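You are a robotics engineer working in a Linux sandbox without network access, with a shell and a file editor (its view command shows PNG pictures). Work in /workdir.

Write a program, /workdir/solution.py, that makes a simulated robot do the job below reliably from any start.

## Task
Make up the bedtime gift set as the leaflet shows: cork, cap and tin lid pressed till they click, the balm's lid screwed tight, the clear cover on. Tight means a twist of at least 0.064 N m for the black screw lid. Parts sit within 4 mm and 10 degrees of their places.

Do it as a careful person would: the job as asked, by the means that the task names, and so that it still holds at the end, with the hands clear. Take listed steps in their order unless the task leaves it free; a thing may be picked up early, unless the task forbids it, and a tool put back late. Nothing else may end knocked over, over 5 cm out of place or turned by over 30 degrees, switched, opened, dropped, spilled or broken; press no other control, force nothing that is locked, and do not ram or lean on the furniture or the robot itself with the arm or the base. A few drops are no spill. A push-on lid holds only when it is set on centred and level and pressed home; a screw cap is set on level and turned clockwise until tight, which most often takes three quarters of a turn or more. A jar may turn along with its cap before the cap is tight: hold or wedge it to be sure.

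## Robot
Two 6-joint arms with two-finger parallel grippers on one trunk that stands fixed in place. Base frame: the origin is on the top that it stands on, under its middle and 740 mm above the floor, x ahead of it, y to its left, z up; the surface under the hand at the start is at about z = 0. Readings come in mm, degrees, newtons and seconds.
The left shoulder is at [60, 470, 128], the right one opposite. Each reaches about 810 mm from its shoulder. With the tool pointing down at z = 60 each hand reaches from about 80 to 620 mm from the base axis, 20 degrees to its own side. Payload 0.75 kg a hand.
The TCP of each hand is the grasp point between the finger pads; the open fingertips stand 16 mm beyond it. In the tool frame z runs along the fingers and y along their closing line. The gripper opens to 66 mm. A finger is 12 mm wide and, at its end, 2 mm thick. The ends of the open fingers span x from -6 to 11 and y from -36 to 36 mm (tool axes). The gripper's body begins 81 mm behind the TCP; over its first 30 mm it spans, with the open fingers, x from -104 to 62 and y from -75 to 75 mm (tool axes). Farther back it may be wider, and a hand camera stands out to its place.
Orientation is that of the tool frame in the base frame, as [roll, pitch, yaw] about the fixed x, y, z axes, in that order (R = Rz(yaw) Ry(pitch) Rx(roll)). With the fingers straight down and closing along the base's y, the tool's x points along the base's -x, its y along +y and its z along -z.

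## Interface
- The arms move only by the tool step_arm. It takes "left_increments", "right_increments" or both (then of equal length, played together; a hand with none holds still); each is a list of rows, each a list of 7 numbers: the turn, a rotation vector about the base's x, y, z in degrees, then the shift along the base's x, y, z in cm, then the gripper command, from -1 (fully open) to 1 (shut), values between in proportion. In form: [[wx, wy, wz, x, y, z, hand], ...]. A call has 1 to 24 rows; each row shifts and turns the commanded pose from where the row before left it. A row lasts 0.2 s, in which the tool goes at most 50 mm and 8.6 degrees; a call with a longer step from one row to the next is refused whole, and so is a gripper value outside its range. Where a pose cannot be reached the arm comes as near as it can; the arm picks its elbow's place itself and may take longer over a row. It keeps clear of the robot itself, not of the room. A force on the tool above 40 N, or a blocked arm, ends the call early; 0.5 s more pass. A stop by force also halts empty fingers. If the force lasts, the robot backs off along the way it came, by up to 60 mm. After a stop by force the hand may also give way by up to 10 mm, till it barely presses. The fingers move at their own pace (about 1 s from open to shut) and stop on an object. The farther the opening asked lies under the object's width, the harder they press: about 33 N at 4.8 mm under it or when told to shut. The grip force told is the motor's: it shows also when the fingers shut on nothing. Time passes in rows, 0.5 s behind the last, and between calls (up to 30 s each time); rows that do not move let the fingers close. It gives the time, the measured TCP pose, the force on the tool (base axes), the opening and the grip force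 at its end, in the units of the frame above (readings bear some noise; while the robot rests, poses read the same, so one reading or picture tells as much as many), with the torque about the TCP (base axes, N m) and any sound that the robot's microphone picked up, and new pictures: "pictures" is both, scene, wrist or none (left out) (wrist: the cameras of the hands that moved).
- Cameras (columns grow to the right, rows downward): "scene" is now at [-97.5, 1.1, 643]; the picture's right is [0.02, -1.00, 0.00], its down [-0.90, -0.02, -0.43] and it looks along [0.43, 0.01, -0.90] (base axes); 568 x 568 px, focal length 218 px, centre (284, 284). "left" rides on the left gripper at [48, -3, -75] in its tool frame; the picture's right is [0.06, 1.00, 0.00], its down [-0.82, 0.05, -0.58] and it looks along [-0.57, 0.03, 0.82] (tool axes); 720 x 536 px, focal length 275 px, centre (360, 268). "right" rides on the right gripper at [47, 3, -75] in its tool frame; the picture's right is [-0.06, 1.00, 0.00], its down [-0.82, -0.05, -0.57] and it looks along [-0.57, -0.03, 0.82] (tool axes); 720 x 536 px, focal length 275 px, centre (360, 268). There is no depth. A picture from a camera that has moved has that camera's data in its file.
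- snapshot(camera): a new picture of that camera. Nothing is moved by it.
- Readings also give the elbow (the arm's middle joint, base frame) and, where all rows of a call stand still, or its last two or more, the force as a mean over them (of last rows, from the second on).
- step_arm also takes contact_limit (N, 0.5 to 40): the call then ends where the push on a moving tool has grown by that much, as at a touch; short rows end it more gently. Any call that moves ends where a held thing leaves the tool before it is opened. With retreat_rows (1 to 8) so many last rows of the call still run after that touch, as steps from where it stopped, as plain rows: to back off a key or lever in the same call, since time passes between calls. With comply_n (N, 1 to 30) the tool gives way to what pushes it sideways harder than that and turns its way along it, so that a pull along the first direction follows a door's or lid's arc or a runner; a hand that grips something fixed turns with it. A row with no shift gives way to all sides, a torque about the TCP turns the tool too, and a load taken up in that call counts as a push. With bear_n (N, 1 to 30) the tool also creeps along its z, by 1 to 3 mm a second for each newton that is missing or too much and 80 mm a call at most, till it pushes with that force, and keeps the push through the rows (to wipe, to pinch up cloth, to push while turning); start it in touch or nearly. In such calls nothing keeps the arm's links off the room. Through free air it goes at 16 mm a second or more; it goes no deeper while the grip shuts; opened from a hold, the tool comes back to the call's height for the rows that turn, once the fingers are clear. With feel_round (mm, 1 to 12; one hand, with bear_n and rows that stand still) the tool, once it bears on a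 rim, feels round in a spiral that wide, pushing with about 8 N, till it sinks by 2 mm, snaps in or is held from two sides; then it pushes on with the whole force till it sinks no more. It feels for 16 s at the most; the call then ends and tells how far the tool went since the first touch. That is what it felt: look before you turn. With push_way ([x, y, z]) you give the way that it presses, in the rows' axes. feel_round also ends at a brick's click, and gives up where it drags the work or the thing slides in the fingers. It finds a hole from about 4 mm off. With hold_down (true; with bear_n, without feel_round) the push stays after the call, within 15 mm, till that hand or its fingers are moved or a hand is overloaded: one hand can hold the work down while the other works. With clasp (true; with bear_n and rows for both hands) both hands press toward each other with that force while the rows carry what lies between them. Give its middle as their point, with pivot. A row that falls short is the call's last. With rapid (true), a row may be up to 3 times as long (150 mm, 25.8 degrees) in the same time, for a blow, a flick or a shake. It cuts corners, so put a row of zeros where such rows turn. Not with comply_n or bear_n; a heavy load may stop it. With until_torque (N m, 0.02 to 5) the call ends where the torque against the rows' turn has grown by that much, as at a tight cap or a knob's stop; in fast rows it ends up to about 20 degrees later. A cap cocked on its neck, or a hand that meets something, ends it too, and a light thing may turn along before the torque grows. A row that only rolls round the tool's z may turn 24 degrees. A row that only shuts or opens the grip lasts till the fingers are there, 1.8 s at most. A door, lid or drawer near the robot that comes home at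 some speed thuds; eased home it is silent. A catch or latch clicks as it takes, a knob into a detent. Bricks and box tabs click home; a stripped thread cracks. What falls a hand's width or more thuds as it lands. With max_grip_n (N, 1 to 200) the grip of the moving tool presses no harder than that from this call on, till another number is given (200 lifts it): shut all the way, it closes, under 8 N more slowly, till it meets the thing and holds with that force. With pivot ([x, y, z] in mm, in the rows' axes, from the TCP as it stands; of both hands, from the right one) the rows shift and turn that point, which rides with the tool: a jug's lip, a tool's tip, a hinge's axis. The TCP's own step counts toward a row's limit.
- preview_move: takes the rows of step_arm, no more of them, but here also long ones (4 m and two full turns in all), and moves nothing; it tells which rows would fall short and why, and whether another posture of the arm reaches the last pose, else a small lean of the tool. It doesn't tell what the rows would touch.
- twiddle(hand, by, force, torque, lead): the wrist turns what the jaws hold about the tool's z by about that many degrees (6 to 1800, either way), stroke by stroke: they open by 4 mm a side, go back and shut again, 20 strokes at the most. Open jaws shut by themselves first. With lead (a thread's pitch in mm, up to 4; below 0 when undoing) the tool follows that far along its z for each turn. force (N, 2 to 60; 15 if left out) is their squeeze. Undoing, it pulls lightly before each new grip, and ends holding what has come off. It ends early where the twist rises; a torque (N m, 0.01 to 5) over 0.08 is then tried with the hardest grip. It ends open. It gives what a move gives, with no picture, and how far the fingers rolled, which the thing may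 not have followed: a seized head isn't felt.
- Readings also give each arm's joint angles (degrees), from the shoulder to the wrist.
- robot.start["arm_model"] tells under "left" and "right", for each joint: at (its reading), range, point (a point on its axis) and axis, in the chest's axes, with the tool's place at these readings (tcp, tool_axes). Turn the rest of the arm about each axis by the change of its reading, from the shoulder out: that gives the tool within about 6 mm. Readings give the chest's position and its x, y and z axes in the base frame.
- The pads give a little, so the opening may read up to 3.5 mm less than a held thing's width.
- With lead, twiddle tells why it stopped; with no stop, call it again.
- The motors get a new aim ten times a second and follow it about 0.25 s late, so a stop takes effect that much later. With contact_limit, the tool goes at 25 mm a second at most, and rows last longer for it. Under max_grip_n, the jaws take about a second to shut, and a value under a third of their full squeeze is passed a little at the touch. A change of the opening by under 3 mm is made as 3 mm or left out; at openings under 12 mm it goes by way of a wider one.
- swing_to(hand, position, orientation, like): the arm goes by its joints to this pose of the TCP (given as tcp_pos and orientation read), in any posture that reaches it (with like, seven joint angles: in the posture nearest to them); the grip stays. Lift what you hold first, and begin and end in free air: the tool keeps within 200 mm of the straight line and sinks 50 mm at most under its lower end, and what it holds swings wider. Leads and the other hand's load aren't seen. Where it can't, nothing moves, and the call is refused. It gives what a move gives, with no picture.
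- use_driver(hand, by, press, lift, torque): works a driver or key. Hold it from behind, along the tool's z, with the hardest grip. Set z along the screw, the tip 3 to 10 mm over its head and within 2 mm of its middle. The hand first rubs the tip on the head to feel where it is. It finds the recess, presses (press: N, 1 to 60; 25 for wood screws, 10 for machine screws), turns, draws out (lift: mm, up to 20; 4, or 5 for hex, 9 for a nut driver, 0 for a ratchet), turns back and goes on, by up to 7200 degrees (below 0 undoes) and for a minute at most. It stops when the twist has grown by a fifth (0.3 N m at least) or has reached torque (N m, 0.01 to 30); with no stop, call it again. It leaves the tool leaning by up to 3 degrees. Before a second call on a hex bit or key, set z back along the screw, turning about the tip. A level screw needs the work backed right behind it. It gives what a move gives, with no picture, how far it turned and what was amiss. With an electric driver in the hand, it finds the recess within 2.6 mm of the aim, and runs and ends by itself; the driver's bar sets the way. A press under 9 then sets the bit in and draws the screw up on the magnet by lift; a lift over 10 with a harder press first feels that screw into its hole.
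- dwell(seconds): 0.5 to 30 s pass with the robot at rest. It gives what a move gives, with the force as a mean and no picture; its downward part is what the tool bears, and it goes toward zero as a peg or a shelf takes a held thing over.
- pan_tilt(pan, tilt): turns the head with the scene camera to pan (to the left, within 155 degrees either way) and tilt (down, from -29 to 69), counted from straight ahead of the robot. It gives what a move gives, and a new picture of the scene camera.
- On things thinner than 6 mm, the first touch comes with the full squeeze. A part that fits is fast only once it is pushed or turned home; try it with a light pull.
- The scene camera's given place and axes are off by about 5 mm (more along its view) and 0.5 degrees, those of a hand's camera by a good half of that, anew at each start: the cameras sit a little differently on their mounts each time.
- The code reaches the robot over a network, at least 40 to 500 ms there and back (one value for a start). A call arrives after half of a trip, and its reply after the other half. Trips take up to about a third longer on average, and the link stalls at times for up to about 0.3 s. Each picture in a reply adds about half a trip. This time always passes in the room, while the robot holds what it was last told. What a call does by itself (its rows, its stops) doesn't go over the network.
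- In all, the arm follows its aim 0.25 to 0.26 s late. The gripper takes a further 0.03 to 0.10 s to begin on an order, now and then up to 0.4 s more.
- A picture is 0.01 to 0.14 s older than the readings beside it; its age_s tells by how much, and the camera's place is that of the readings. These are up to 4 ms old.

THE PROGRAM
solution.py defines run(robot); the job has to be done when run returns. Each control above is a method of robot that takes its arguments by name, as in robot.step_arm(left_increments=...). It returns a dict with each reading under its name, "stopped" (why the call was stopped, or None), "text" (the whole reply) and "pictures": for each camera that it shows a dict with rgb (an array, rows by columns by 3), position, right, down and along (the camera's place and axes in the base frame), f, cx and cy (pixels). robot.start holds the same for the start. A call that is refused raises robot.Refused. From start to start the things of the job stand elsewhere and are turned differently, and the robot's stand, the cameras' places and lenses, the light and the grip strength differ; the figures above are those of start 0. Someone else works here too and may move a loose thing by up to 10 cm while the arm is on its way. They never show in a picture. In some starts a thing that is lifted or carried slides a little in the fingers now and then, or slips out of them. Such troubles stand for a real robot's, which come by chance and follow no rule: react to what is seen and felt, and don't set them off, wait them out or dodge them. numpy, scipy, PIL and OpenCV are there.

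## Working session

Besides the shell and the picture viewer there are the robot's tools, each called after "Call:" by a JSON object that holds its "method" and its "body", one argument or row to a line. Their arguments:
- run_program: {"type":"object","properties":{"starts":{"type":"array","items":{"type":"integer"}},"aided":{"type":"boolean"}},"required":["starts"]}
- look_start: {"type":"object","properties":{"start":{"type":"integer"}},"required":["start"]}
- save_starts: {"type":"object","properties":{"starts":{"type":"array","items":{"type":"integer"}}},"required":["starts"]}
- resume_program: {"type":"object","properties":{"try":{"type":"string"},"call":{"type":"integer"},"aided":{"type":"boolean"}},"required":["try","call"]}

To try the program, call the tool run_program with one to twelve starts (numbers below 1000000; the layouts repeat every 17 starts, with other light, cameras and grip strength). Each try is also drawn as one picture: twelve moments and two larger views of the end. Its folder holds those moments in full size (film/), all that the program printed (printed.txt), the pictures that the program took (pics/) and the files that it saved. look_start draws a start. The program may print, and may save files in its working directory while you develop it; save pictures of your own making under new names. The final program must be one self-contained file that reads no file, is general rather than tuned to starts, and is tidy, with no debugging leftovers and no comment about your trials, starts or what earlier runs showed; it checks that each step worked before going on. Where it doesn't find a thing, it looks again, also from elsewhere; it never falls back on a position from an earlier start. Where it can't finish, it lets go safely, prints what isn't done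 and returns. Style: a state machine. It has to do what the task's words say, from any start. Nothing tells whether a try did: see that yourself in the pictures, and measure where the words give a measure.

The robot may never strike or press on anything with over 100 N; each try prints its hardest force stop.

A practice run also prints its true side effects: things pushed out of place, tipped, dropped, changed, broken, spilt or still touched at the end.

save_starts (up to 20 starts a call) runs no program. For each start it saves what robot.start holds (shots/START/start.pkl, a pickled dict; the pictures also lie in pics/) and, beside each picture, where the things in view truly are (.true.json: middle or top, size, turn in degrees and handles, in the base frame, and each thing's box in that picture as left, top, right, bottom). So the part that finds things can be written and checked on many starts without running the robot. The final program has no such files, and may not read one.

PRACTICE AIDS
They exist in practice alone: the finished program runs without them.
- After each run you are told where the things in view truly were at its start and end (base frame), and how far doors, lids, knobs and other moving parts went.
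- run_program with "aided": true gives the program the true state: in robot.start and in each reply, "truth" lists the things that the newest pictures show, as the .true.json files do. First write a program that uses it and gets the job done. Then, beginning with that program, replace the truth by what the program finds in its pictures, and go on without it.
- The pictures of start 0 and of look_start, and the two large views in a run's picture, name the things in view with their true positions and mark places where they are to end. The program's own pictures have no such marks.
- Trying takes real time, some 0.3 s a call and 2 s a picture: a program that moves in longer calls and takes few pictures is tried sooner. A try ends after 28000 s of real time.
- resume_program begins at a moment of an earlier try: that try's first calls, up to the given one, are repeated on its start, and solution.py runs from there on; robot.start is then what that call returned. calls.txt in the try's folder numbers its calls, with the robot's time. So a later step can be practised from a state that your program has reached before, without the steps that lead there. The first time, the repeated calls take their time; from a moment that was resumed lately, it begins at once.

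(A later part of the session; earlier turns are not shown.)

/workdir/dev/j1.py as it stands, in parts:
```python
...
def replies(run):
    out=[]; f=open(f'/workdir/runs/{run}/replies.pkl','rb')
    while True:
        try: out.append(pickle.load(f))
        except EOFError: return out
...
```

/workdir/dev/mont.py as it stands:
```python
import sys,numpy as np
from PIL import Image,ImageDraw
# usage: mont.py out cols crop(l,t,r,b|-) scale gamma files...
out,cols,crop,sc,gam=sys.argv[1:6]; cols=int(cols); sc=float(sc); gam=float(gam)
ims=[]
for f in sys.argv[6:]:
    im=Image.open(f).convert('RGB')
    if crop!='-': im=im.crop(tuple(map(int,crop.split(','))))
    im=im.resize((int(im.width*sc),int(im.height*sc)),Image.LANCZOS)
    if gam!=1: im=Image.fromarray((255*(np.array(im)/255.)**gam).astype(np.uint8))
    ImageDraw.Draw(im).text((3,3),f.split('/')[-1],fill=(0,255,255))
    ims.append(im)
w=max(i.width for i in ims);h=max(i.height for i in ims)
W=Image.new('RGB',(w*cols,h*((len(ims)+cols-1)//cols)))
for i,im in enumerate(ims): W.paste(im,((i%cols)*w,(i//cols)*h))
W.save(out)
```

```bash
cd /workdir; cat src/h_plan.py; sed -n '/def line_up/,$p' src/i_job.py; grep -n "ATTEMPTS =" -A4 src/*.py
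```

```text
# ---------------------------------------------------------------- choosing grips and ways

PAD = 2.3  # the middle of the finger pads, along the tool's x
TRUNK = 75  # how far a leaning hand keeps from the robot's middle
ALL_ROUND = range(-180, 180, 15)
SQUARE = (0, 90, 180, -90)


class Fit:
    """Where a part belongs, and how it is held on its way there.

    It ends at place on its host, which it first meets entry mm above that. The fingers close on
    the point, depth mm beyond the TCP, with at most force newtons; widths gives the part's width for
    each yaw that the hand may have. closure names the state that makes a lid fast. way lists heights
    over the place, each with the part's shift along its x and its tilt about its y there.
    """

    def __init__(self, host, place, entry, point, widths, depth=10.0, force=HARDEST, closure=None,
                 way=((0, 0, 0),)):
        self.host, self.place, self.entry = host, shift(*place), entry
        self.point, self.depth, self.force = point, depth, force
        self.widths = widths if isinstance(widths, dict) else dict.fromkeys(ALL_ROUND, widths)
        self.soft, self.closure, self.way = force < HARDEST, closure, np.array(way)

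    def sidestep(self, height):
        aside, tilt = (np.interp(height, self.way[:, 0], column) for column in self.way.T[1:])
        return shift(aside, 0, 0) @ turn("y", tilt)


def in_foam(name, height, widths):
    return Fit("foam", (*HOLES[name], 0), FOAM_TOP, (0, 0, height), widths)


def on_top(host, place, entry, height, width, closure="press", **options):
    return Fit(host, (0, 0, place), entry, (0, 0, height), width, 12.5, closure=closure, **options)


# The leaflet's steps, in their order.
FITS = {
    # Its near edge goes in first and is drawn against the wall, which squares it.
    "foam": Fit("box", (0, 0, FLOOR), BOX_TOP - FLOOR + 9, (32.5, 31.5, 10.5), {2.5: 24.7, -177.5: 24.7},
                force=12, way=((0, -3, 0), (15, -4, -3), (27, -3, -8), (30, 4, -8))),
    "salts jar": in_foam("salts jar", 36, 42),
    "mist bottle": in_foam("mist bottle", 48, 32),
    "candle tin": in_foam("candle tin", 32, 50),
    "tin lid": on_top("candle tin", 40, 8, 7.5, 52),
    "spray cap": on_top("mist bottle", 70, 12.3, 13, 25),
    "cork": on_top("salts jar", 56.7, 7.3, 14, 35, force=11),
    "balm jar": in_foam("balm jar", 31, dict.fromkeys(SQUARE, 36)),
    "tea caddy": in_foam("tea caddy", 42, {0: 28, 180: 28, 90: 40, -90: 40}),
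    "screw lid": on_top("balm jar", 37.2, 7.3, 7.5, 34, "screw"),
    "green roll-on": in_foam("green roll-on", 52, 21.5),
    "purple roll-on": in_foam("purple roll-on", 52, 21.5),
    "cover": Fit("box", (0, 0, FLOOR), BOX_TOP - FLOOR, (0, 0, 110.5), {90: 20, -90: 20}),
}


def raised(pose, height):
    return shift(0, 0, height) @ pose


def underside(shape):
    """Points that stand for the shape when it is carried over other things."""
    low, high = shape.corners.min(0), shape.corners.max(0)
    if shape.radius < 40:
        return shape.corners
    return np.array([(x, y, 0) for x in np.linspace(low[0], high[0], 9)
                     for y in np.linspace(low[1], high[1], 13)])


class Plan:
    """How a part is taken.

    hold is the hand's pose on the part, with the fingers closing on the point. spin is the part's yaw
    in its place. A part that has fallen over is taken to the spot instead, and stood there or laid.
    """

    def __init__(self, arm, hold, point, width, spin=0.0, spot=None, stood=False):
        self.arm, self.hold, self.point, self.width = arm, hold, point, width
        self.spin, self.spot, self.stood = spin, spot, stood
        self.opening = opening_for(width)


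def opening_for(width):
    return min(width + 17, WIDEST)


def tried(shunned, arm, hold):
    """How often about this hold has gone wrong."""
    return sum(plan.arm is arm and norm(motion(hold, plan.hold)[3:]) < 0.3 for plan in shunned)


def plan_transfer(world, arm, part, shunned):
    """The best way for this arm to hold the part, other than the shunned ones; None if there is none."""
    fit = FITS[part.name]
    terrain = world.terrain(part)
    seat = world.parts[fit.host].pose() @ fit.place
    turning = fit.closure == "screw"
    options = []
    for yaw, width in fit.widths.items():
        for lean in (0,) if turning else (0, 7, 14, 21, 28, 35, -7, -14, -21, -28):
            hold = (upright(*fit.point, yaw) @ turn("y", -lean) @ DOWN
                    @ shift(0 if turning else -PAD, 0, -fit.depth))
            pick = part.pose() @ hold
            at_pick = terrain.room(apply(pick, hand_points(opening_for(width))))
            if not at_pick or arm.chain.stretch(raised(pick, 90)) > 0.985:
                continue
            failures = tried(shunned, arm, hold)
            for spin in wrap(np.arange(0, 360, part.shape.period or 15)):
                place = seat @ turn("z", spin) @ hold
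                stretch = arm.chain.stretch(raised(place, min(fit.entry, 28) + 40))
                at_place = stretch < 0.985 and terrain.room(apply(place, hand_points(width + 8)))
                if at_place:
                    label_astray = (fit.host == "foam") * (5 * (spin != 0) + abs(spin) / 45)
                    cost = (abs(lean) / 7 + 12 / at_pick + 12 / at_place + 60 * max(0, stretch - 0.94)
                            + 0.7 * (awkward(arm, pick) + awkward(arm, place)) + label_astray + 3 * failures)
                    options.append((cost, pick, place, Plan(arm, hold, fit.point, width, spin)))
    for _, pick, place, plan in sorted(options, key=lambda option: option[0])[:80]:
        if all(arm.solve(pose, margin=10) is not None for pose in (pick, place)):
            note("plan", arm.side, part.name, "cost", _, "yaw", yaw_of(pick @ DOWN), yaw_of(place @ DOWN), "lean", tilt_of(pick @ DOWN), "spin", plan.spin, "stretch", arm.chain.stretch(place))  #D
            return plan
    return None


def plan_righting(world, arm, part, shunned):
    """A way to take a fallen part aslant and stand it on a free spot; None if there is none.

    If the hand cannot lean far enough where the part lies, the plan first lays it where the hand can.
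    """
    terrain, lying = world.terrain(part), part.shape.lying
    point, width = apply(lying, FITS[part.name].point), np.ptp(part.shape.corners[:, 1])
    spots = sorted(world.free_spots(terrain, part.shape.radius), key=lambda at: norm(at - arm.chain.shoulder))
    spots = [upright(*spot, facing) for spot in spots[:48:2] for facing in range(0, 360, 30)]

    def hold_at(lean, yaw):
        return shift(*point) @ turn("y", lean) @ turn("z", yaw) @ DOWN @ shift(-PAD, 0, -12)

    def strain(pose):
        """Grows with a tight place and a twisted wrist; infinite where the hand cannot go."""
        points = apply(pose, hand_points(opening_for(width)))
        room = terrain.room(points) * (np.linalg.norm(points[:, :2], axis=1).min() > TRUNK)
        q = arm.solve(pose, margin=10) if room and arm.chain.stretch(raised(pose, 120)) < 0.985 else None
        if q is None or q[4] < 0.35 or abs(q[3]) > 1.1:
            return np.inf
        return 12 / room + 3 * abs(q[3]) + abs(q[ROLL]) / 3

    for stood, leans in ((True, (30, 38, 46)), (False, (0, 15, -15, 30, -30, 45, -45))):
        options = []
        for hold in (hold_at(lean, yaw) for lean in leans for yaw in (0, 180)):
            at_pick = strain(part.pose() @ hold) + 3 * tried(shunned, arm, hold)
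            for spot in spots if at_pick < np.inf else ():
                cost = at_pick + strain(spot @ inv(lying) @ hold if stood else spot @ hold)
                options.append((cost, Plan(arm, hold, point, width, spot=spot, stood=stood)))
        cost, plan = min(options, key=lambda option: option[0], default=(np.inf, None))
        if cost < np.inf:
            note("righting", arm.side, stood, cost, deg6(gap(plan.spot, np.eye(4))), tilt_of(plan.hold @ DOWN), np.degrees(arm.solve(part.pose() @ plan.hold)), np.degrees(arm.solve(plan.spot @ (inv(lying) if stood else np.eye(4)) @ plan.hold)))  #D
            return plan
        spots = [spot for spot in spots if strain(spot @ hold_at(38, 180)) < 4]
    return None


def awkward(arm, pose):
    """0 with the hand's camera on the side of the shoulder, 2 with it on the far side."""
    out = pose[:2, 3] - arm.chain.shoulder[:2]
    return 1 + pose[:2, 0] @ out / norm(out) / max(norm(pose[:2, 0]), 0.3)


def overlook(arm, spot, height):
    """A pose from which the hand's camera sees that spot."""
    x, y = out = np.asarray(spot[:2]) - arm.chain.shoulder[:2]
    at = arm.chain.shoulder[:2] + out * np.clip(norm(out), 230, 540) / norm(out)
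    return within_reach(arm, upright(*at, height, np.degrees(np.arctan2(y, x))) @ DOWN)


def within_reach(arm, pose):
    """The pose, with the fingers leaning outward if the arm is too short otherwise."""
    out = np.r_[pose[:2, 3] - arm.chain.shoulder[:2], 0]
    lean = np.r_[0, 0, 0, np.cross(out, (0, 0, 1)) / norm(out) * np.radians(2)]
    for _ in range(25):
        if arm.chain.stretch(pose) < 0.988:
            break
        pose = nudge(pose, lean)
    return pose


def route(world, arm, goal):
    """Poses that lead up, over everything in the way and down to the goal."""
    start, end = arm.pose(), arm.solve(goal)
    if end is None:
        raise Trouble(f"the {arm.side} arm cannot reach where it has to go")
    first, last = (q + arm.joints.error_at(q) for q in (arm.q, end))
    way = gap(goal, start)
    turned = max(norm(way[3:]), abs((last - first)[[0, 5]] @ (1, -1)) if abs(last[5] - first[5]) > 2 else 0)
    count = int(max(norm(way[:2]) / 36, np.degrees(turned) / 7)) + 1
    shares = np.array([0] + eased(count))
    poses = [frame(arm.chain.forward(first + (last - first) * s)[0][:3, :3], start[:3, 3] + way[:3] * s)
             for s in shares]
    points = hand_points(round(max(arm.width, arm.opening)))
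    if arm.load:
        points = np.vstack([points, apply(arm.load.value, underside(arm.load.shape))])
    terrain = world.terrain(arm.load)
    needed = np.array([p[2, 3] + max(0, 16 - terrain.headroom(apply(p, points), 18)) for p in poses])
    heights = np.minimum(np.maximum.accumulate(needed), np.maximum.accumulate(needed[::-1])[::-1])
    padded = np.pad(heights, 1, mode="edge")
    heights = np.maximum(heights, np.maximum(padded[:-2], padded[2:]) - 12)
    heights = np.max(heights[:, None] - 30 * np.abs(np.subtract.outer(*[np.arange(len(poses))] * 2)), axis=0)
    over = [within_reach(arm, raised(p, h - p[2, 3])) for p, h in zip(poses, heights)]
    up = arm.line(start, over[0], 22) if heights[0] > start[2, 3] + 2 else []
    down = arm.line(over[-1], goal, 22) if heights[-1] > goal[2, 3] + 2 else [goal]
    return up + over[1:] + down
    def line_up(self):
        """Brings the part just over its place, so that the shoulder's arc leads into it."""
        arm, part, entry = self.arm, self.part, self.fit.entry
        watched = self.large() and not self.fit.soft
        allowed = 2.2 if len(self.fit.way) > 1 else 0.85
        if self.height() > entry + 20:
            arm.go(self.hand_for(entry + 14), 7)
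        elif self.height() < entry + 8:
            arm.go(raised(arm.pose(), entry + 12 - self.height()), 7)
        arm.go(self.hand_for(entry + 4.5), 4, look=True, shake=self.shake())
        for attempt in range(7):
            if attempt < 2 or watched:
                view = arm.view()
                self.check_load(view)
                self.check_host(view, on_plane(2, 1))
            error, point = gap(self.target(entry), part.pose()), part.pose()[:3, 3]
            over, arc = -error[2], arm.rates(point)[:3, SHOULDER]
            error[:2] += over * arc[:2] / arc[2]
            error[5] *= bool(part.shape.period)
            note("hover", deg6(error), "over", over)  #D
            astray = norm(error[:2]) + abs(error[5]) * part.shape.radius * 0.7
            if not 1.0 < over < 9 or astray > 3.3 + allowed:
                arm.go(self.hand_for(entry + 11), 4)
                arm.go(self.hand_for(entry + 4.5), 4, look=attempt < 1 or watched, shake=self.shake())
            elif astray > allowed:
                arm.trim(point, error, self.shake(), look=attempt < 1 or watched)
            else:
                return

    def lower(self, height):
        """Sinks the part to that height over its place, and wiggles it where something bears it."""
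        arm = self.arm
        for _ in range(5):
            point = self.part.pose()[:3, 3]
            left, lag = self.height() - height, max(0, arm.lag(point))
            if left < 0 or lag > 9:
                return
            arm.sink(point, min(left + 2.5 + lag / 2, 13 - lag), self.shake() * (lag > 3.5))
            note("sunk", left, "lag", lag, arm.lag(point), deg6(self.offset()), arm.reply[arm.side + "_force"])  #D

    def let_go(self):
        arm, part = self.arm, self.part
        arm.ease(part.pose()[:3, 3])
        self.world.belief.hand_over(part, None)
        part.looks, arm.load = part.shape, None
        arm.set_fingers(self.plan.width + 9)

    def suppose_seated(self):
        part, fit = self.part, self.fit
        self.world.belief.put(part, self.world.parts[fit.host], fit.place @ turn("z", self.plan.spin),
                              doubt((0.6, 0.6, 0.8 + bool(fit.closure)), (1, 1, 1.5 * bool(part.shape.period))))

    def put_back(self):
        """Sets the part down at its home: where it was taken from, unless it is being stood up."""
        arm, part = self.arm, self.part
        away = gap(part.pose(), self.home)
        if norm(away[:2]) > 10 or norm(away[3:]) > 0.3:
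            self.travel(arm, raised(self.home, 12) @ inv(part.value), look=False)
        with suppress(Trouble):  # it may touch down early
            arm.go(raised(self.home, -2) @ inv(part.value), 4, free=False)
        self.let_go()
        self.world.belief.put(part, None, self.home, doubt((3, 3, 0.5), (0.3, 0.3, 3)))
        arm.go(raised(arm.pose(), 35), 12)

    def free_hand(self):
        """Lets go of whatever the fingers hold, where it is safe."""
        if self.arm.load and self.turned:
            self.let_go()
        elif self.arm.load:
            self.put_back()
        elif self.plan:
            self.arm.set_fingers(max(self.arm.width, self.plan.opening))

    # ------------------------------------------------------------ measures

    def seat(self):
        return self.world.parts[self.fit.host].pose() @ self.fit.place @ turn("z", self.plan.spin)

    def target(self, height):
        """The part's pose when it is so high over its place."""
        return raised(self.seat() @ self.fit.sidestep(height), height)

    def hand_for(self, height):
        return self.target(height) @ inv(self.part.value)

    def offset(self):
        return gap(self.part.pose(), self.seat())

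    def height(self):
        return self.offset()[2]

    def seated(self, leeway=0.0):
        """Whether the part is in its place; a lid that is not yet fast may stand proud."""
        offset = self.offset()
        proud = self.fit.entry - 2.5 if self.fit.closure and not self.fast else 3.0
        slant = 2 + leeway / 2 if self.large() else 8
        return norm(offset[:2]) < 3.5 + leeway and offset[2] < proud and np.degrees(norm(offset[3:5])) < slant

    def clearing(self):
        """How far the hand has to rise from its hold to be well clear of the part."""
        return self.part.shape.height - self.plan.point[2] + 32

    def large(self):
        return self.part.shape.radius > 50

    def shake(self):
        return 1.5 if self.large() else 3.0

    def gripping(self):
        arm, width = self.arm, self.plan.width
        return arm.squeeze > 3.5 and (4 if self.fit.soft else width - 6) < arm.width < width + 5

    def in_fingers(self, mm, degrees):
        """The doubt of the held part's pose, if it may have slid and turned so much in the fingers."""
        A = adjoint(inv(self.part.value) @ shift(PAD, 0, self.fit.depth))
        return A @ doubt((mm, 0.6 * mm, mm), (0.6 * degrees, degrees, 0.6 * degrees)) @ A.T


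def around(part, apart):
    """The part's middle, or two spots so far before and behind it."""
    return [part.pose()[:2, 3] + (x, 0) for x in sorted({-apart, apart})]
src/i_job.py:5:ATTEMPTS = 7  # troubles that one part may bring before the job is given up
src/i_job.py-6-TIGHT = 0.2  # N m beyond the wrist's friction: three times the twist that is asked for
src/i_job.py-7-THREAD = 480  # degrees that the screw lid runs freely at the least
src/i_job.py-8-TIP = (2.5, 0, 17.06)  # the end of the shut fingers, in the tool frame
src/i_job.py-9-
```

```bash
cd /workdir; cat src/f_arm.py; cat dev/exp_drop.py; ls dev; cat dev/p9.py
```

```text
# ---------------------------------------------------------------- moving an arm

PLAY = np.radians([0.2, 0.4, 0.29, 0.25, 0.3, 0.22])  # how far friction makes each joint trail
SAG = np.radians([0, 2.9, 1.1, 0, 0, 0])  # how far the arm's weight draws it, per metre of lever
GRIND = 0.57  # the share of that sag by which the weight adds to the play
STIFFNESS = np.array([62, 111, 144, 8, 54, 5.6]) * 1e3  # N mm per radian
SLACK = doubt(0.6, 0.2)  # what the arm's model leaves unexplained
SHOULDER, ROLL, FINE = 1, 5, [0, 3, 4, 5]
WIDEST, HARDEST = 66.0, 200.0


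class Trouble(Exception):
    """A step did not work out."""


class Arm:
    def __init__(self, robot, side, belief):
        self.robot, self.side, self.belief = robot, side, belief
        self.chain = Chain(robot.start, side)
        self.base = Shape([Solid(np.vstack([circle(r, z, *self.chain.shoulder[:2], n=16) for z in (0, top)]))
                           for r, top in ((92, 135), (45, 330))])
        errors = np.radians([1.3, 0.6, 0.6, 2.3, 2.3, 2.3, 0.01, 1.5, 1.5, 2, 2, 0.01])
        self.joints = belief.put(Joints(self.chain), None, np.zeros(12), np.diag(errors ** 2))
        self.hand = belief.put(Body(), self.joints, np.eye(4), SLACK)
        self.fingers = belief.put(Part("fingers", None), self.hand, np.eye(4), doubt(0.4, 0.1))
        self.sounds = ""
        self.read(robot.start)
        mount = inv(self.reading) @ camera_pose(robot.start["pictures"][side])
        self.camera = belief.put(Body(), self.hand, mount, doubt(2.5, 0.25))
        self.bias, self.way = np.zeros(6), np.zeros(6)
        self.opening, self.grip_limit = WIDEST, HARDEST
        self.load = None
        self.let_drift()

    def read(self, reply):
        self.reply = reply
        self.sounds += " " + str(reply.get("heard") or "")
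        turned = Rotation.from_euler("xyz", reply[self.side + "_orientation"], degrees=True)
        self.reading = frame(turned.as_matrix(), reply[self.side + "_tcp_pos"])
        angles = np.radians(reply[self.side + "_joint angles"])[JOINTS]
        exact = self.chain.inverse(self.reading, angles)
        self.q = angles if exact is None else exact
        self.belief.fade(self.hand, np.exp(-norm(self.q - self.joints.q)), SLACK)
        self.joints.read(self.q)
        self.width = reply[self.side + "_grip_width"]
        self.squeeze = reply[self.side + "_gripper_force"]
        self.fingers.looks = fingers(round(self.width))
        elbow, wrist = reply[self.side + "_elbow"], apply(self.reading, self.chain.wrist)
        hand = np.vstack([oblong(166, 150, z, x=-21) for z in (-81, -120)] + [oblong(20, 80, 16)])
        joints = [self.chain.shoulder, elbow, wrist, apply(self.reading, (0, 0, -100))]
        self.links = Shape([self.base.solids[0], Solid(apply(self.reading, hand))]
                           + [bar(a, b, 45) for a, b in zip(joints, joints[1:])])

    def pose(self):
        return self.hand.pose()

    def solve(self, goal, near=None, margin=4.0):
        """The readings of the joints at which the hand truly has that pose, or None."""
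        goal = goal @ inv(self.hand.value)
        if self.chain.stretch(goal) > 0.995:
            return None
        q = self.chain.inverse(goal, self.posture(goal) if near is None else near)
        if q is None:
            return None
        if near is None:
            q = wrap(q, 2 * np.pi)
        q = q - self.joints.error_at(q)
        low, high = self.chain.limits.T
        return q if np.degrees(np.minimum(q - low, high - q)).min() > margin else None

    def posture(self, goal):
        """Roughly the joint angles for the goal, with the elbow up and the wrist bent down."""
        q = np.radians([0, 20, 70, 0, 80, 0.0])
        x, y, _ = apply(goal, self.chain.wrist) - self.chain.shoulder
        q[0] = np.arctan2(y, x) * np.sign(self.chain.axes[0, 2])
        T, J = self.chain.forward(q)
        q[ROLL] = np.radians(yaw_of(inv(T) @ goal)) * np.sign(J[3:, ROLL] @ T[:3, 2])
        return q

    def rates(self, point):
        """How a point that rides with the hand shifts and turns per radian of each joint."""
        T, J = self.joints.forward()
        return np.vstack([J[:3] + np.cross(J[3:].T, point - T[:3, 3]).T, J[3:]])

    def let_drift(self):
        """The commanded pose is no longer known, except that it is near the measured one."""
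        self.command, self.aim, self.adrift = self.reading, self.q, True

    def anchor(self):
        """In free air: makes the commanded pose known again."""
        if self.adrift:
            orientation = Rotation.from_matrix(self.command[:3, :3]).as_euler("xyz", degrees=True)
            try:
                self.read(self.robot.swing_to(
                    hand=self.side, position=self.command[:3, 3].tolist(), orientation=orientation.tolist(),
                    like=self.reply[self.side + "_joint angles"]))
            except self.robot.Refused:
                note("anchor refused")  #D
                return
            self.adrift = False

    def play(self, aims, hold=0, look=False):
        """Sends joint aims, one a row."""
        rows, grip = [], 1 - 2 * self.opening / WIDEST
        for aim in aims:
            pose = self.chain.forward(aim)[0]
            step = gap(pose, self.command)
            count = int(max(norm(step[:3]) / 48, np.degrees(norm(step[3:])) / 8.4)) + 1
            rows += [[*np.degrees(step[3:] / count).tolist(), *(step[:3] / 10 / count).tolist(), grip]] * count
            self.command, self.aim = pose, aim
        rows += [[0, 0, 0, 0, 0, 0, grip]] * hold
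        for first in range(0, len(rows), 24):
            pictures = "wrist" if look and first + 24 >= len(rows) else "none"
            self.read(self.robot.step_arm(**{self.side + "_increments": rows[first:first + 24]},
                                          pictures=pictures, max_grip_n=self.grip_limit))
            short = any(key.startswith(self.side + " hand out of reach") for key in self.reply)
            if self.reply["stopped"] or short:
                self.let_drift()
                raise Trouble(f"the {self.side} arm stopped: {self.reply['stopped'] or 'out of reach'}")

    def rest(self, q, way=0):
        """The aim that holds the joints at q: free of friction, or about to slip the given way."""
        sag = SAG * self.joints.levers_at(q)
        return q + sag + self.bias + way * (PLAY + GRIND * np.abs(sag))

    def lead(self, path):
        """The aims that draw the joints along the path against their friction."""
        aims, turned, last = [], np.zeros(6), self.q.copy()
        for q in path:
            going = np.abs(q - last) > np.radians(0.05)
            way = np.where(going, np.sign(q - last), self.way)
            turned = turned * (way == self.way) + np.abs(q - last) * going
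            self.way, last = way, np.where(going, q, last)
            aims.append(self.rest(q, way))
        return aims, turned

    def follow(self, poses, look=False, free=True, shake=0.0):
        """Goes through the poses, one a row. In free air it learns how far the joints trail."""
        path, q = [], self.q
        for pose in poses:
            q = self.solve(pose, q, margin=1.0)
            if q is None:
                raise Trouble(f"the {self.side} arm cannot reach where it has to go")
            path.append(q)
        aims, turned = self.lead(path)
        if shake:
            aims += [aims[-1], *shaken(self.rest(q), shake)]
            turned[FINE], self.way = np.inf, np.zeros(6)
        self.play(aims, 1, look)
        if free:
            self.bias += np.minimum(turned / np.radians(1.5), 0.55) * np.clip(q - self.q, -0.02, 0.02)

    def line(self, start, goal, pace):
        """Poses on the straight way, at most pace mm apart, that ease in at the goal."""
        way = gap(goal, start)
        count = int(max(norm(way[:3]) / pace, np.degrees(norm(way[3:])) / 5)) + 1
        return [nudge(start, way * share) for share in eased(count)]

    def go(self, goal, pace=20, **options):
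        self.follow(self.line(self.pose(), goal, pace), **options)

    def turns_for(self, error):
        """The turns of the joints that take out a small error of the hand."""
        return np.linalg.lstsq(self.joints.forward()[1], error, rcond=1e-5)[0]

    def correct(self, error):
        """Adds the hand's error to the command, which creeps up on the goal without overshoot."""
        self.play([self.aim + self.turns_for(error)], 1)

    def trim(self, point, error, shake, look=False):
        """Takes out a point's level error and its yaw with the joints that follow small orders."""
        weights = np.array([10, 10, 0, 60, 60, 1000])
        aim = self.aim.copy()
        aim[FINE] += np.linalg.lstsq(self.rates(point)[:, FINE] * weights[:, None],
                                     error * weights, rcond=None)[0]
        self.play(shaken(aim, shake), 1, look)

    def lag(self, point):
        """How far the point has stayed above where the shoulder was told to bring it."""
        rate = self.rates(point)[2, SHOULDER]
        return (self.rest(self.q, -np.sign(rate)) - self.aim)[SHOULDER] * rate

    def sink(self, point, depth, wiggle=0.0, look=False):
        """Lowers the point by the shoulder alone, which keeps it on a known arc."""
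        rate, slack = self.rates(point)[2, SHOULDER], max(0, -self.lag(point))
        aims = np.tile(self.aim, (int(depth / 2) + 2, 1))
        aims[:, SHOULDER] -= (slack + np.linspace(0, depth, len(aims))) / rate
        aims[:-1, ROLL] += np.radians(wiggle) * (-1) ** np.arange(len(aims) - 1)
        self.way[SHOULDER] = -np.sign(rate)
        self.play(aims, 1, look)

    def bear(self, q, point, force):
        """From the joint angles q, at which the point touches, presses straight down."""
        give = -force * self.rates(point)[2] / STIFFNESS
        aim = self.rest(q, np.tanh(give / PLAY)) + give
        self.play([self.aim + (aim - self.aim) * share for share in (0.33, 0.67, 1)], 1)

    def ease(self, point):
        """Stops the shoulder from pushing the point down."""
        aim = self.aim.copy()
        aim[SHOULDER] = self.rest(self.q)[SHOULDER]
        if self.lag(point) > 3:
            self.play([aim], 1)

    def roll(self, degrees):
        """Turns the hand about its own axis: clockwise, if it points down."""
        self.play([self.aim + self.chain.clockwise * np.radians(degrees) * np.eye(6)[ROLL]], 1)

    def rolled(self):
        """How far the hand is turned clockwise from the middle of its range, in degrees."""
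        return self.chain.clockwise * np.degrees(self.q[ROLL])

    def twist(self):
        """The torque against a clockwise turn, with the wrist's friction."""
        return -self.reading[:3, 2] @ self.reply[self.side + "_wrist_torque"]

    def set_fingers(self, opening, limit=HARDEST):
        self.opening, self.grip_limit = float(np.clip(opening, 0, WIDEST)), limit
        self.play([], 3)

    def view(self):
        """A picture from where the hand is now."""
        pictures = self.reply.get("pictures") or {}
        if self.side not in pictures:
            pictures = self.robot.snapshot(camera=self.side)["pictures"]
        return View(pictures[self.side], self.camera)


def eased(count):
    """Shares of a way in count even steps, of which the last is cut into two."""
    return [k / count for k in range(1, count)] + [1 - 0.3 / count, 1.0]


def shaken(aim, degrees):
    """The aim with a jerk of the hand's roll, which frees the light joints from friction."""
    return [aim, aim + np.radians(degrees) * np.eye(6)[ROLL], aim]


class DropJob(Job):
    """drops parts on purpose, to practise standing them up"""
    def survey(self):
        state = Job.survey(self)
        self.dice = np.random.default_rng(int(abs(self.world.parts['box'].pose()[0, 3]) * 100))
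        names = ['green roll-on', 'purple roll-on', 'mist bottle', 'tea caddy', 'salts jar', 'balm jar', 'candle tin', 'spray cap']
        self.to_do = [str(n) for n in self.dice.choice(names, 3, replace=False, p=[.22, .26, .22, .12, .08, .04, .03, .03])]
        self.dropped = set()
        for n in names:
            FITS[n].host, FITS[n].place = 'box', shift(0, -60, 40)
        return state

    def carry(self):
        arm, part = self.arm, self.part
        if part.name in self.dropped:
            note('DONE', part.name, self.troubles, self.robot.told(part.name))
            self.put_back(); self.to_do.pop(0); arm.go(raised(arm.pose(), 40))
            return 'choose'
        self.dropped.add(part.name)
        spot = self.home[:3, 3] + (0, 0, 0)
        if self.dice.random() < 0.5:
            mid = (self.home[:3, 3] + self.world.parts['box'].pose()[:3, 3]) / 2
            spot = min(self.world.free_spots(self.world.terrain(part), 25), key=lambda s: norm(s - mid))
        lean = turn('z', self.dice.uniform(0, 360))
        lean = lean @ turn('x', 12 if part.shape.height > 65 else 25) @ inv(lean)
        try:
            self.travel(arm, shift(*spot + (0, 0, 45)) @ lean @ frame(part.pose()[:3, :3]) @ inv(part.value), look=False)
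            arm.set_fingers(66)
            arm.go(raised(arm.pose(), 60))
        except Trouble as t:
            note('drop failed', t)
        note('DROP', part.name, spot)
        raise Trouble('dropped')

    def approach(self):
        note('truly', self.part.name, self.robot.told(self.part.name))
        return Job.approach(self)


def run(robot):
    DropJob(Spy(robot)).run()
a1.py
a2.py
a3.py
a4.py
an1.py
an10.py
an11.py
an12.py
an13.py
an2.py
an3.py
an4.py
an5.py
an6.py
an7.py
an8.py
an9.py
ba.py
ba_box.py
ba_cover.py
ba_cover2.py
ba_fing.py
ba_fing2.py
ba_foam.py
ba_goods.py
c1.py
c2.py
cal.py
d1.py
d2.py
d3.py
ed.py
exp1.py
exp2.py
exp3.py
exp4.py
exp_drop.py
f1.py
f2.py
f3.py
f4.py
f5.py
fake.py
final.py
j1.py
j10.py
j2.py
j3.py
j4.py
j5.py
j6.py
j7.py
j8.py
j9.py
k1.py
k2.py
k3.py
kin.py
l2.py
ld.py
lg.sh
lib0.py
lib1.py
lib2.py
m1.py
main.py
measure.py
mont.py
mv.py
off.py
ov.py
p10.py
p11.py
p7.py
p8.py
p9.py
plot.py
r1.py
rect.py
s1.py
s2.py
s3.py
t1.py
t2.py
t3.py
t4.py
t5.py
tab.py
trace.py
from ov import *
import time
np.set_printoptions(precision=2,suppress=True,linewidth=200,sign=' ')
run=sys.argv[1]; G=code(sys.argv[2] if len(sys.argv)>2 else f'/workdir/runs/{run}/solution.py'); globals().update({k:v for k,v in G.items() if not k.startswith('__') and k not in('run','load')})
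for k in ('note','trace_search'): G[k]=lambda *a:None
rb=Over(run); job=Job(rb); w=job.world
T={t['name']:t for n in sorted(rb.R,reverse=True) for t in rb.R[n].get('truth') or []}
def tp(n):
    t=T[TRUE[n]]; return upright(*t['centre'][:2],t['foot_top_z'][0],wrap(t['yaw']+90,180))
def tf(world,view,part,m,extra,good,least):
    if m.seen>.12 and (good or least<.5) and part.shape and part.shape.radius>50: print(f"    {part.name[:5]} {'ok' if good else 'BAD'} s{m.support:.2f} v{m.seen:.2f} u{m.surprise:.0f}{'w' if np.any(extra) else ''}",end='')
G['trace_fit']=tf
def show(n):
    print(f'\n{n}',' '.join(f"{k[:4]}{deg6(gap(p.pose(),tp(k)))[:3].round(1)}" for k,p in w.parts.items() if p.trust and k in('box','foam','cover','packaging board','goods board')),'L',np.degrees(w.arms['left'].joints.value[:6]).round(1))
for arm in w.arms.values(): w.fit(arm.view(),arm.fingers,least=.7)
job.glance(rb.start,'box',*BOARDS); show('glance')
if not os.environ.get('NOSTART'):
  for arm in w.arms.values(): w.scan(arm.view(),seek=False); show(arm.side)
for n in range(1,int(os.environ.get('N',16))):
    name,k=rb.calls[n]; side='left' if 'left_increments' in k else 'right' if 'right_increments' in k else k.get('hand')
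    if not side: continue
    r=rb.reply(n); arm=w.arms[side]; arm.read(r)
    if not r['pictures']: continue
    v=arm.view(); w.fit(v,arm.fingers,least=.7); w.scan(v); show(f'{n} {side}')
```

```bash
cd /workdir; sed -n 14,50p runs/022_start70/calls.txt | tr '\n' ';'; echo; R=runs/022_start70/pics; python3 dev/mont.py tmp/a70.png 3 - 0.65 0.7 $R/{029,031,040,041,048,049}_left.png; for n in 029 031 040 041 048 049; do cat $R/${n}_left.json; echo; done; ls runs/022_start89/pics | grep png | sed 's/.png//;s/_right/r/;s/_left/l/' | tr '\n' ' '; ls runs/019_start1/pics | wc -l;  ls runs/020_start1/ | head -20; cat dev/trace.py
```

```text
14 76.7 s step_arm;15 77.9 s step_arm;16 79.3 s step_arm;17 85.0 s step_arm;18 87.5 s step_arm;19 88.7 s swing_to;20 88.9 s snapshot;21 97.6 s step_arm;22 101.8 s step_arm;23 103.4 s step_arm;24 105.6 s step_arm;25 107.2 s step_arm;26 109.2 s step_arm;27 114.9 s step_arm;28 117.8 s step_arm;29 122.4 s step_arm;30 124.0 s step_arm;31 126.5 s step_arm;32 127.5 s step_arm;33 129.5 s step_arm;34 132.4 s step_arm;35 136.3 s step_arm;36 139.5 s step_arm;37 141.5 s step_arm;38 148.0 s step_arm;39 152.5 s step_arm;40 154.9 s step_arm;41 157.9 s step_arm;42 161.5 s step_arm;43 165.1 s step_arm;44 168.5 s step_arm;45 171.0 s step_arm;46 177.1 s step_arm;47 179.8 s step_arm;48 183.2 s step_arm;49 184.6 s step_arm;50 185.9 s step_arm;
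{"position": [289.8, 302.0, 175.0], "right": [0.0918, -0.9957, 0.0139], "down": [-0.9362, -0.0815, 0.3418], "along": [-0.3392, -0.0444, -0.9396], "f": 274.6, "cx": 360.0, "cy": 268.0, "age_s": 0.043}
{"position": [289.0, 296.9, 116.6], "right": [0.066, -0.9977, 0.0171], "down": [-0.94, -0.0565, 0.3366], "along": [-0.3348, -0.0382, -0.9415], "f": 274.6, "cx": 360.0, "cy": 268.0, "age_s": 0.032}
{"position": [179.9, 288.9, 127.2], "right": [-0.0574, 0.9977, -0.0345], "down": [0.3206, 0.0512, 0.9459], "along": [0.9455, 0.0432, -0.3227], "f": 274.6, "cx": 360.0, "cy": 268.0, "age_s": 0.027}
{"position": [180.6, 287.6, 66.9], "right": [-0.0713, 0.9965, -0.0441], "down": [0.3173, 0.0646, 0.9461], "along": [0.9456, 0.0535, -0.3209], "f": 274.6, "cx": 360.0, "cy": 268.0, "age_s": 0.024}
{"position": [204.1, 292.7, 152.0], "right": [-0.0861, 0.9963, -0.0062], "down": [0.6339, 0.0596, 0.7711], "along": [0.7686, 0.0625, -0.6367], "f": 274.6, "cx": 360.0, "cy": 268.0, "age_s": 0.04}
{"position": [198.1, 291.4, 93.1], "right": [-0.0767, 0.997, -0.0059], "down": [0.6369, 0.0536, 0.7691], "along": [0.7671, 0.0552, -0.6391], "f": 274.6, "cx": 360.0, "cy": 268.0, "age_s": 0.046}
000l 000r 000_scene 006_scene 007r 008r 010r 014l 015l 017l 018l 020l 028l 029l 032l 035l 039l 042r 044r 048r 049r 052r 053r 058r 061r 062r 063r 068r 069r 072r 073r 078r 080r 081r 083r 087r 088r 092r 094r 095r 097r 099r 100r 104r 106r 107r 108r 111r 112r 114r 118r 120r 121r 122r 124r 127r 128r 130r 132r 134r 136r 144r 145r 146r 153r 154r 156r 157r 161r 163r 174r 175r 176r 180r 183r 185r 187r 189r 199r 200r 201r 207r 208r 210r 213r 215r 216r 218r 222r 223r 225r 226r 230r 232r 233r 234r 236r 237r 239r 241r 246r 258r 259r 260r 280r 281r 282r 304r 305r 306r 310r 312r 314r 315r 318r 320r 321r 322r 325r 326r 329r 331r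 333r 335l 336l 338l 339l 341l 343l 344l 345l 346l 347l 348l 349l 351l 353l 40
calls.txt
film
film.png
log.txt
pics
printed.txt
replies.pkl
solution.py
state012.pkl
state017.pkl
state031.pkl
state035.pkl
state051.pkl
state055.pkl
v000_1.jpg
v000_2.jpg
v000_3.jpg
v000_4.jpg
v000_5.jpg
v005_6.jpg


# ---------------------------------------------------------------- DEV
import pickle, time
np.set_printoptions(precision=2, suppress=True, linewidth=200, sign=' ')
DEV = dict(calls=0, t=0, shots={}, n=0)
TRUE = {'box':'purple gift box base','foam':'pink foam insert','salts jar':'bath salts jar','mist bottle':'pillow mist bottle','candle tin':'travel candle tin','purple roll-on':'purple roll-on oil','green roll-on':'green roll-on oil','balm jar':'square balm jar','tea caddy':'teal tea caddy','cork':'cork stopper','spray cap':'white spray cap','tin lid':'copper tin lid','screw lid':'black screw lid','cover':'clear gift cover','goods board':'gift goods board','packaging board':'gift packaging board','leaflet':'gift set leaflet'}


def note(*a):
    f = lambda x: f'{x:.2f}' if isinstance(x, (float, np.floating)) else str(x)
    with open('log.txt', 'a') as o:
        o.write(f"{DEV['calls']:3d} {DEV['t']:5.0f} " + ' '.join(map(f, a)) + '\n')


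def tilt_of(T):
    return np.degrees(np.arccos(np.clip(T[2, 2], -1, 1)))


def deg6(d):
    return np.r_[d[:3], np.degrees(d[3:])]


def trace_state(job, state):
    if state in ('approach', 'carry', 'press', 'screw') and not job.troubles:
        checkpoint(job, state)
    note('STATE', state, job.part and job.part.name)
    if state == 'choose' and not job.part:
        for n, p in job.world.parts.items():
            T = job.robot.pose(n)
            note('  map', n, f'{p.trust:.2f}', None if p.value is None else deg6(gap(p.pose(), T))[[0, 1, 2, 5]] if T is not None else p.pose()[:3, 3])


def trace_fit(world, view, part, m, extra, good, least):
    if m.seen < .12 or (least > .5 and not good):
        return
    pose = world.belief.guess(part, view.camera)[0]
    note(f"   fit {part.name} {'ok' if good else 'BAD'} s{m.support:.2f} v{m.seen:.2f} u{m.surprise:.0f}", 'wide' if np.any(extra) else '', deg6(motion(m.pose, pose)))
    trace_draw(world, view, part, m.pose, good)


def trace_search(world, view, part, m):
    note(f"   search {part.name} w{weight(m):.2f} s{m.support:.2f} v{m.seen:.2f}", '' if m.pose is None else (view.camera.pose() @ m.pose)[:3, 3]) if weight(m) > .3 else 0
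    if weight(m) > .35: trace_draw(world, view, part, m.pose, weight(m) >= .5)


def trace_draw(world, view, part, pose, good):
    if not hasattr(view, 'canvas'):
        view.canvas = cv2.resize((255 * (view.rgb / 255.) ** .75).astype(np.uint8)[..., ::-1], None, fx=2, fy=2, interpolation=cv2.INTER_CUBIC)
        DEV['n'] += 1
        view.file = f"v{DEV['calls']:03d}_{DEV['n'] % 10}.jpg"
    pts = view.lines(part.looks, pose, world.blockers(view, *world.laden(part)[0]))[0]
    for u in view.project(apply(pose, pts)) * 2 + .5:
        cv2.circle(view.canvas, tuple(np.int32(u * 16)), 16, (0, 255, 0) if good else (0, 0, 255), -1, cv2.LINE_AA, 4)
    cv2.imwrite(view.file, view.canvas, [cv2.IMWRITE_JPEG_QUALITY, 85])


class Spy:
    def __init__(s, robot):
        s.r = robot; s.start = robot.start; s.Refused = robot.Refused; s.truth = {}; s.see(robot.start)

    def see(s, r):
        for t in r.get('truth') or []:
            s.truth[t['name']] = t
        DEV['t'] = r.get('time_s', DEV['t'])

    def __getattr__(s, name):
        f = getattr(s.r, name)
        def g(*a, **k):
            r = f(*a, **k); DEV['calls'] += 1; s.see(r)
            with open('replies.pkl', 'ab') as o:
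                pickle.dump((DEV['calls'], name, k, {q: v for q, v in r.items() if q != 'pictures'}), o)
            odd = {q: v for q, v in r.items() if v and not q.startswith(('left_', 'right_', 'chest', 'head', 'left joints', 'right joints')) and q not in ('pictures', 'text', 'truth', 'time_s', 'taken', 'stops so far')}
            if odd:
                note('!!', name, odd)
            return r
        return g

    def told(s, name):
        t = s.truth.get(TRUE[name])
        return t and (t['centre'], t['yaw'], t['tilt'], t['foot_top_z'])

    def pose(s, name):
        t = s.truth.get(TRUE[name])
        return t and upright(*t['centre'][:2], t['foot_top_z'][0], wrap(t['yaw'] + 90, 180)) @ shift(-20.5 * (name == 'leaflet'), 0, 0)


def checkpoint(job, tag=''):
    arms = list(job.world.arms.values()); keep = [job.world.robot] + [a.reply for a in arms]
    job.world.robot = job.robot = None
    for a in arms:
        a.robot = None; a.reply = {k: v for k, v in a.reply.items() if k != 'pictures'}
    class P(pickle.Pickler):
        def reducer_override(self, o):
            return NotImplemented
        def persistent_id(self, o):
            if isinstance(o, type) and globals().get(o.__name__) is o: return 'class', o.__name__
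            for n, sh in SHAPES.items():
                if o is sh: return 'shape', n
    import copyreg, io
    b = io.BytesIO(); P(b, 4).dump((job, DEV['calls']))
    open(f"state{DEV['calls']:03d}.pkl", 'wb').write(b.getvalue())
    job.world.robot = job.robot = keep[0]
    for a, r in zip(arms, keep[1:]):
        a.robot = keep[0]; a.reply = r
    note('CHECKPOINT', tag)


def restore(data, robot):
    import io
    class U(pickle.Unpickler):
        def persistent_load(self, p):
            return globals()[p[1]] if p[0] == 'class' else SHAPES[p[1]] if p[0] == 'shape' else fingers(66)
    job, DEV['calls'] = U(io.BytesIO(data)).load()
    job.world.robot = job.robot = robot
    for a in job.world.arms.values():
        a.robot = robot
    return job
```

View /workdir/tmp/a70.png

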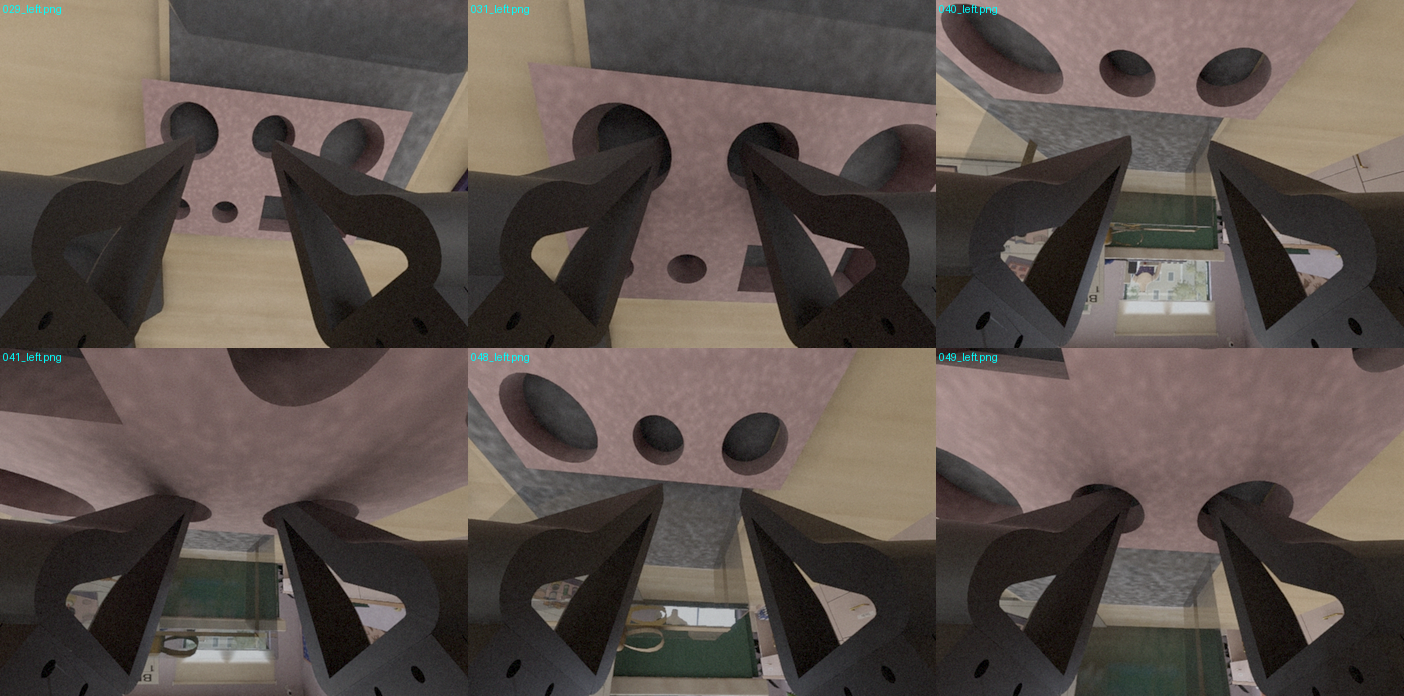

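```bash
cd /workdir; cat > dev/g1.py <<'E'
import pickle,glob,numpy as np
def load(f):
    o=[]
    with open(f,'rb') as h:
        while True:
            try:o.append(pickle.load(h))
            except EOFError:return o
for f in sorted(glob.glob('runs/01[678]_*/replies.pkl')):
    R=load(f); out=[]
    for i,(n,name,k,r) in enumerate(R):
        if name=='step_arm' and k.get('max_grip_n') in(11,12):
            side='left' if 'left_increments' in k else 'right'
            p=[x for x in R[:i] if x[1]=='step_arm' and side+'_increments' in x[2]][-1]
            if p[2].get('max_grip_n')!=k['max_grip_n']:
                nx=[x for x in R[i+1:] if x[1]=='step_arm'][0][3]
                out.append(f"{side[0]}{k['max_grip_n']}: {p[3][side+'_grip_width']:.0f}->{r[side+'_grip_width']:.1f}/{r[side+'_gripper_force']:.1f}N dt{r['time_s']-p[3]['time_s']:.1f} ->{nx[side+'_grip_width']:.1f}/{nx[side+'_gripper_force']:.1f}")
    print(f.split('/')[1],' | '.join(out))
E
python3 dev/g1.py; R=runs/022_start89/pics; python3 dev/mont.py tmp/a89.png 6 160,30,560,330 0.55 1 $R/{044,048,049,052,053,058,061,062,063,068,069,072,073,078,080,081,083,087,088,092,094,095,097,099,100,104,106,107,108,111,112,114,118,120,121,122}_right.png
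```

```text
016_start11 l12: 42->24.0/9.3N dt3.1 ->21.3/9.1 | r11: 52->28.3/8.8N dt3.2 ->27.9/8.8
016_start12 l12: 42->24.0/9.0N dt3.1 ->21.1/9.5 | r11: 52->26.6/8.2N dt3.6 ->26.4/8.5
016_start14 l12: 42->24.0/8.6N dt2.9 ->21.8/9.4 | r11: 52->27.3/8.3N dt3.4 ->26.6/8.7
016_start3 l12: 42->24.1/9.1N dt2.7 ->22.0/9.4 | r11: 51->27.3/8.8N dt3.2 ->26.2/9.1
016_start4 l12: 42->24.1/8.3N dt3.2 ->21.4/9.6 | r11: 52->29.4/7.1N dt3.4 ->28.1/8.9
016_start6 l12: 42->23.2/9.2N dt3.4 ->21.2/9.7 | r11: 52->27.8/8.6N dt3.0 ->27.3/8.4
016_start7 
016_start9 l12: 42->23.8/9.9N dt3.1 ->21.3/9.4 | r11: 52->28.8/7.1N dt2.4 ->26.3/9.2
017_start17 l12: 42->23.9/10.0N dt2.8 ->21.3/9.8 | r11: 52->28.9/7.9N dt2.8 ->27.4/8.8
017_start18 l12: 42->24.1/8.7N dt2.5 ->21.4/9.1 | r11: 52->29.2/7.4N dt2.8 ->26.4/8.9
017_start19 l12: 42->24.6/9.2N dt2.7 ->22.3/8.4 | r11: 52->28.1/8.8N dt3.2 ->27.4/8.5
017_start21 l12: 42->26.7/8.8N dt2.4 ->22.8/10.1 | r11: 52->29.2/7.4N dt2.6 ->26.8/9.1
017_start22 l12: 42->23.8/8.5N dt3.0 ->21.3/9.2 | r11: 52->27.3/9.2N dt3.7 ->27.0/8.8
017_start24 l12: 42->24.1/9.4N dt2.8 ->21.2/9.4 | r11: 52->28.4/9.3N dt3.2 ->27.7/9.4
017_start25 l12: 42->24.0/9.4N dt2.8 ->21.4/8.4 | r11: 52->28.7/8.3N dt2.9 ->27.4/9.1
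017_start27 l12: 42->24.3/9.2N dt2.8 ->21.6/9.4 | r11: 52->29.4/7.9N dt2.6 ->27.8/8.8
017_start30 l12: 42->23.8/9.6N dt2.9 ->21.1/9.2 | r11: 52->27.6/8.3N dt3.7 ->26.6/8.9
017_start32 l12: 42->25.8/8.6N dt2.5 ->22.8/9.1 | r11: 52->28.5/7.8N dt2.9 ->27.5/9.3
017_start33 l12: 42->24.0/9.7N dt2.4 ->21.0/9.4 | r11: 52->28.8/6.4N dt2.6 ->26.4/9.2
017_start7 l12: 42->23.1/8.3N dt2.7 ->20.3/11.6 | r11: 52->28.3/8.5N dt3.2 ->27.8/9.6
018_start1 
018_start10 
018_start22 
018_start3 
018_start4 
018_start6 
018_start8 
018_start9 
```

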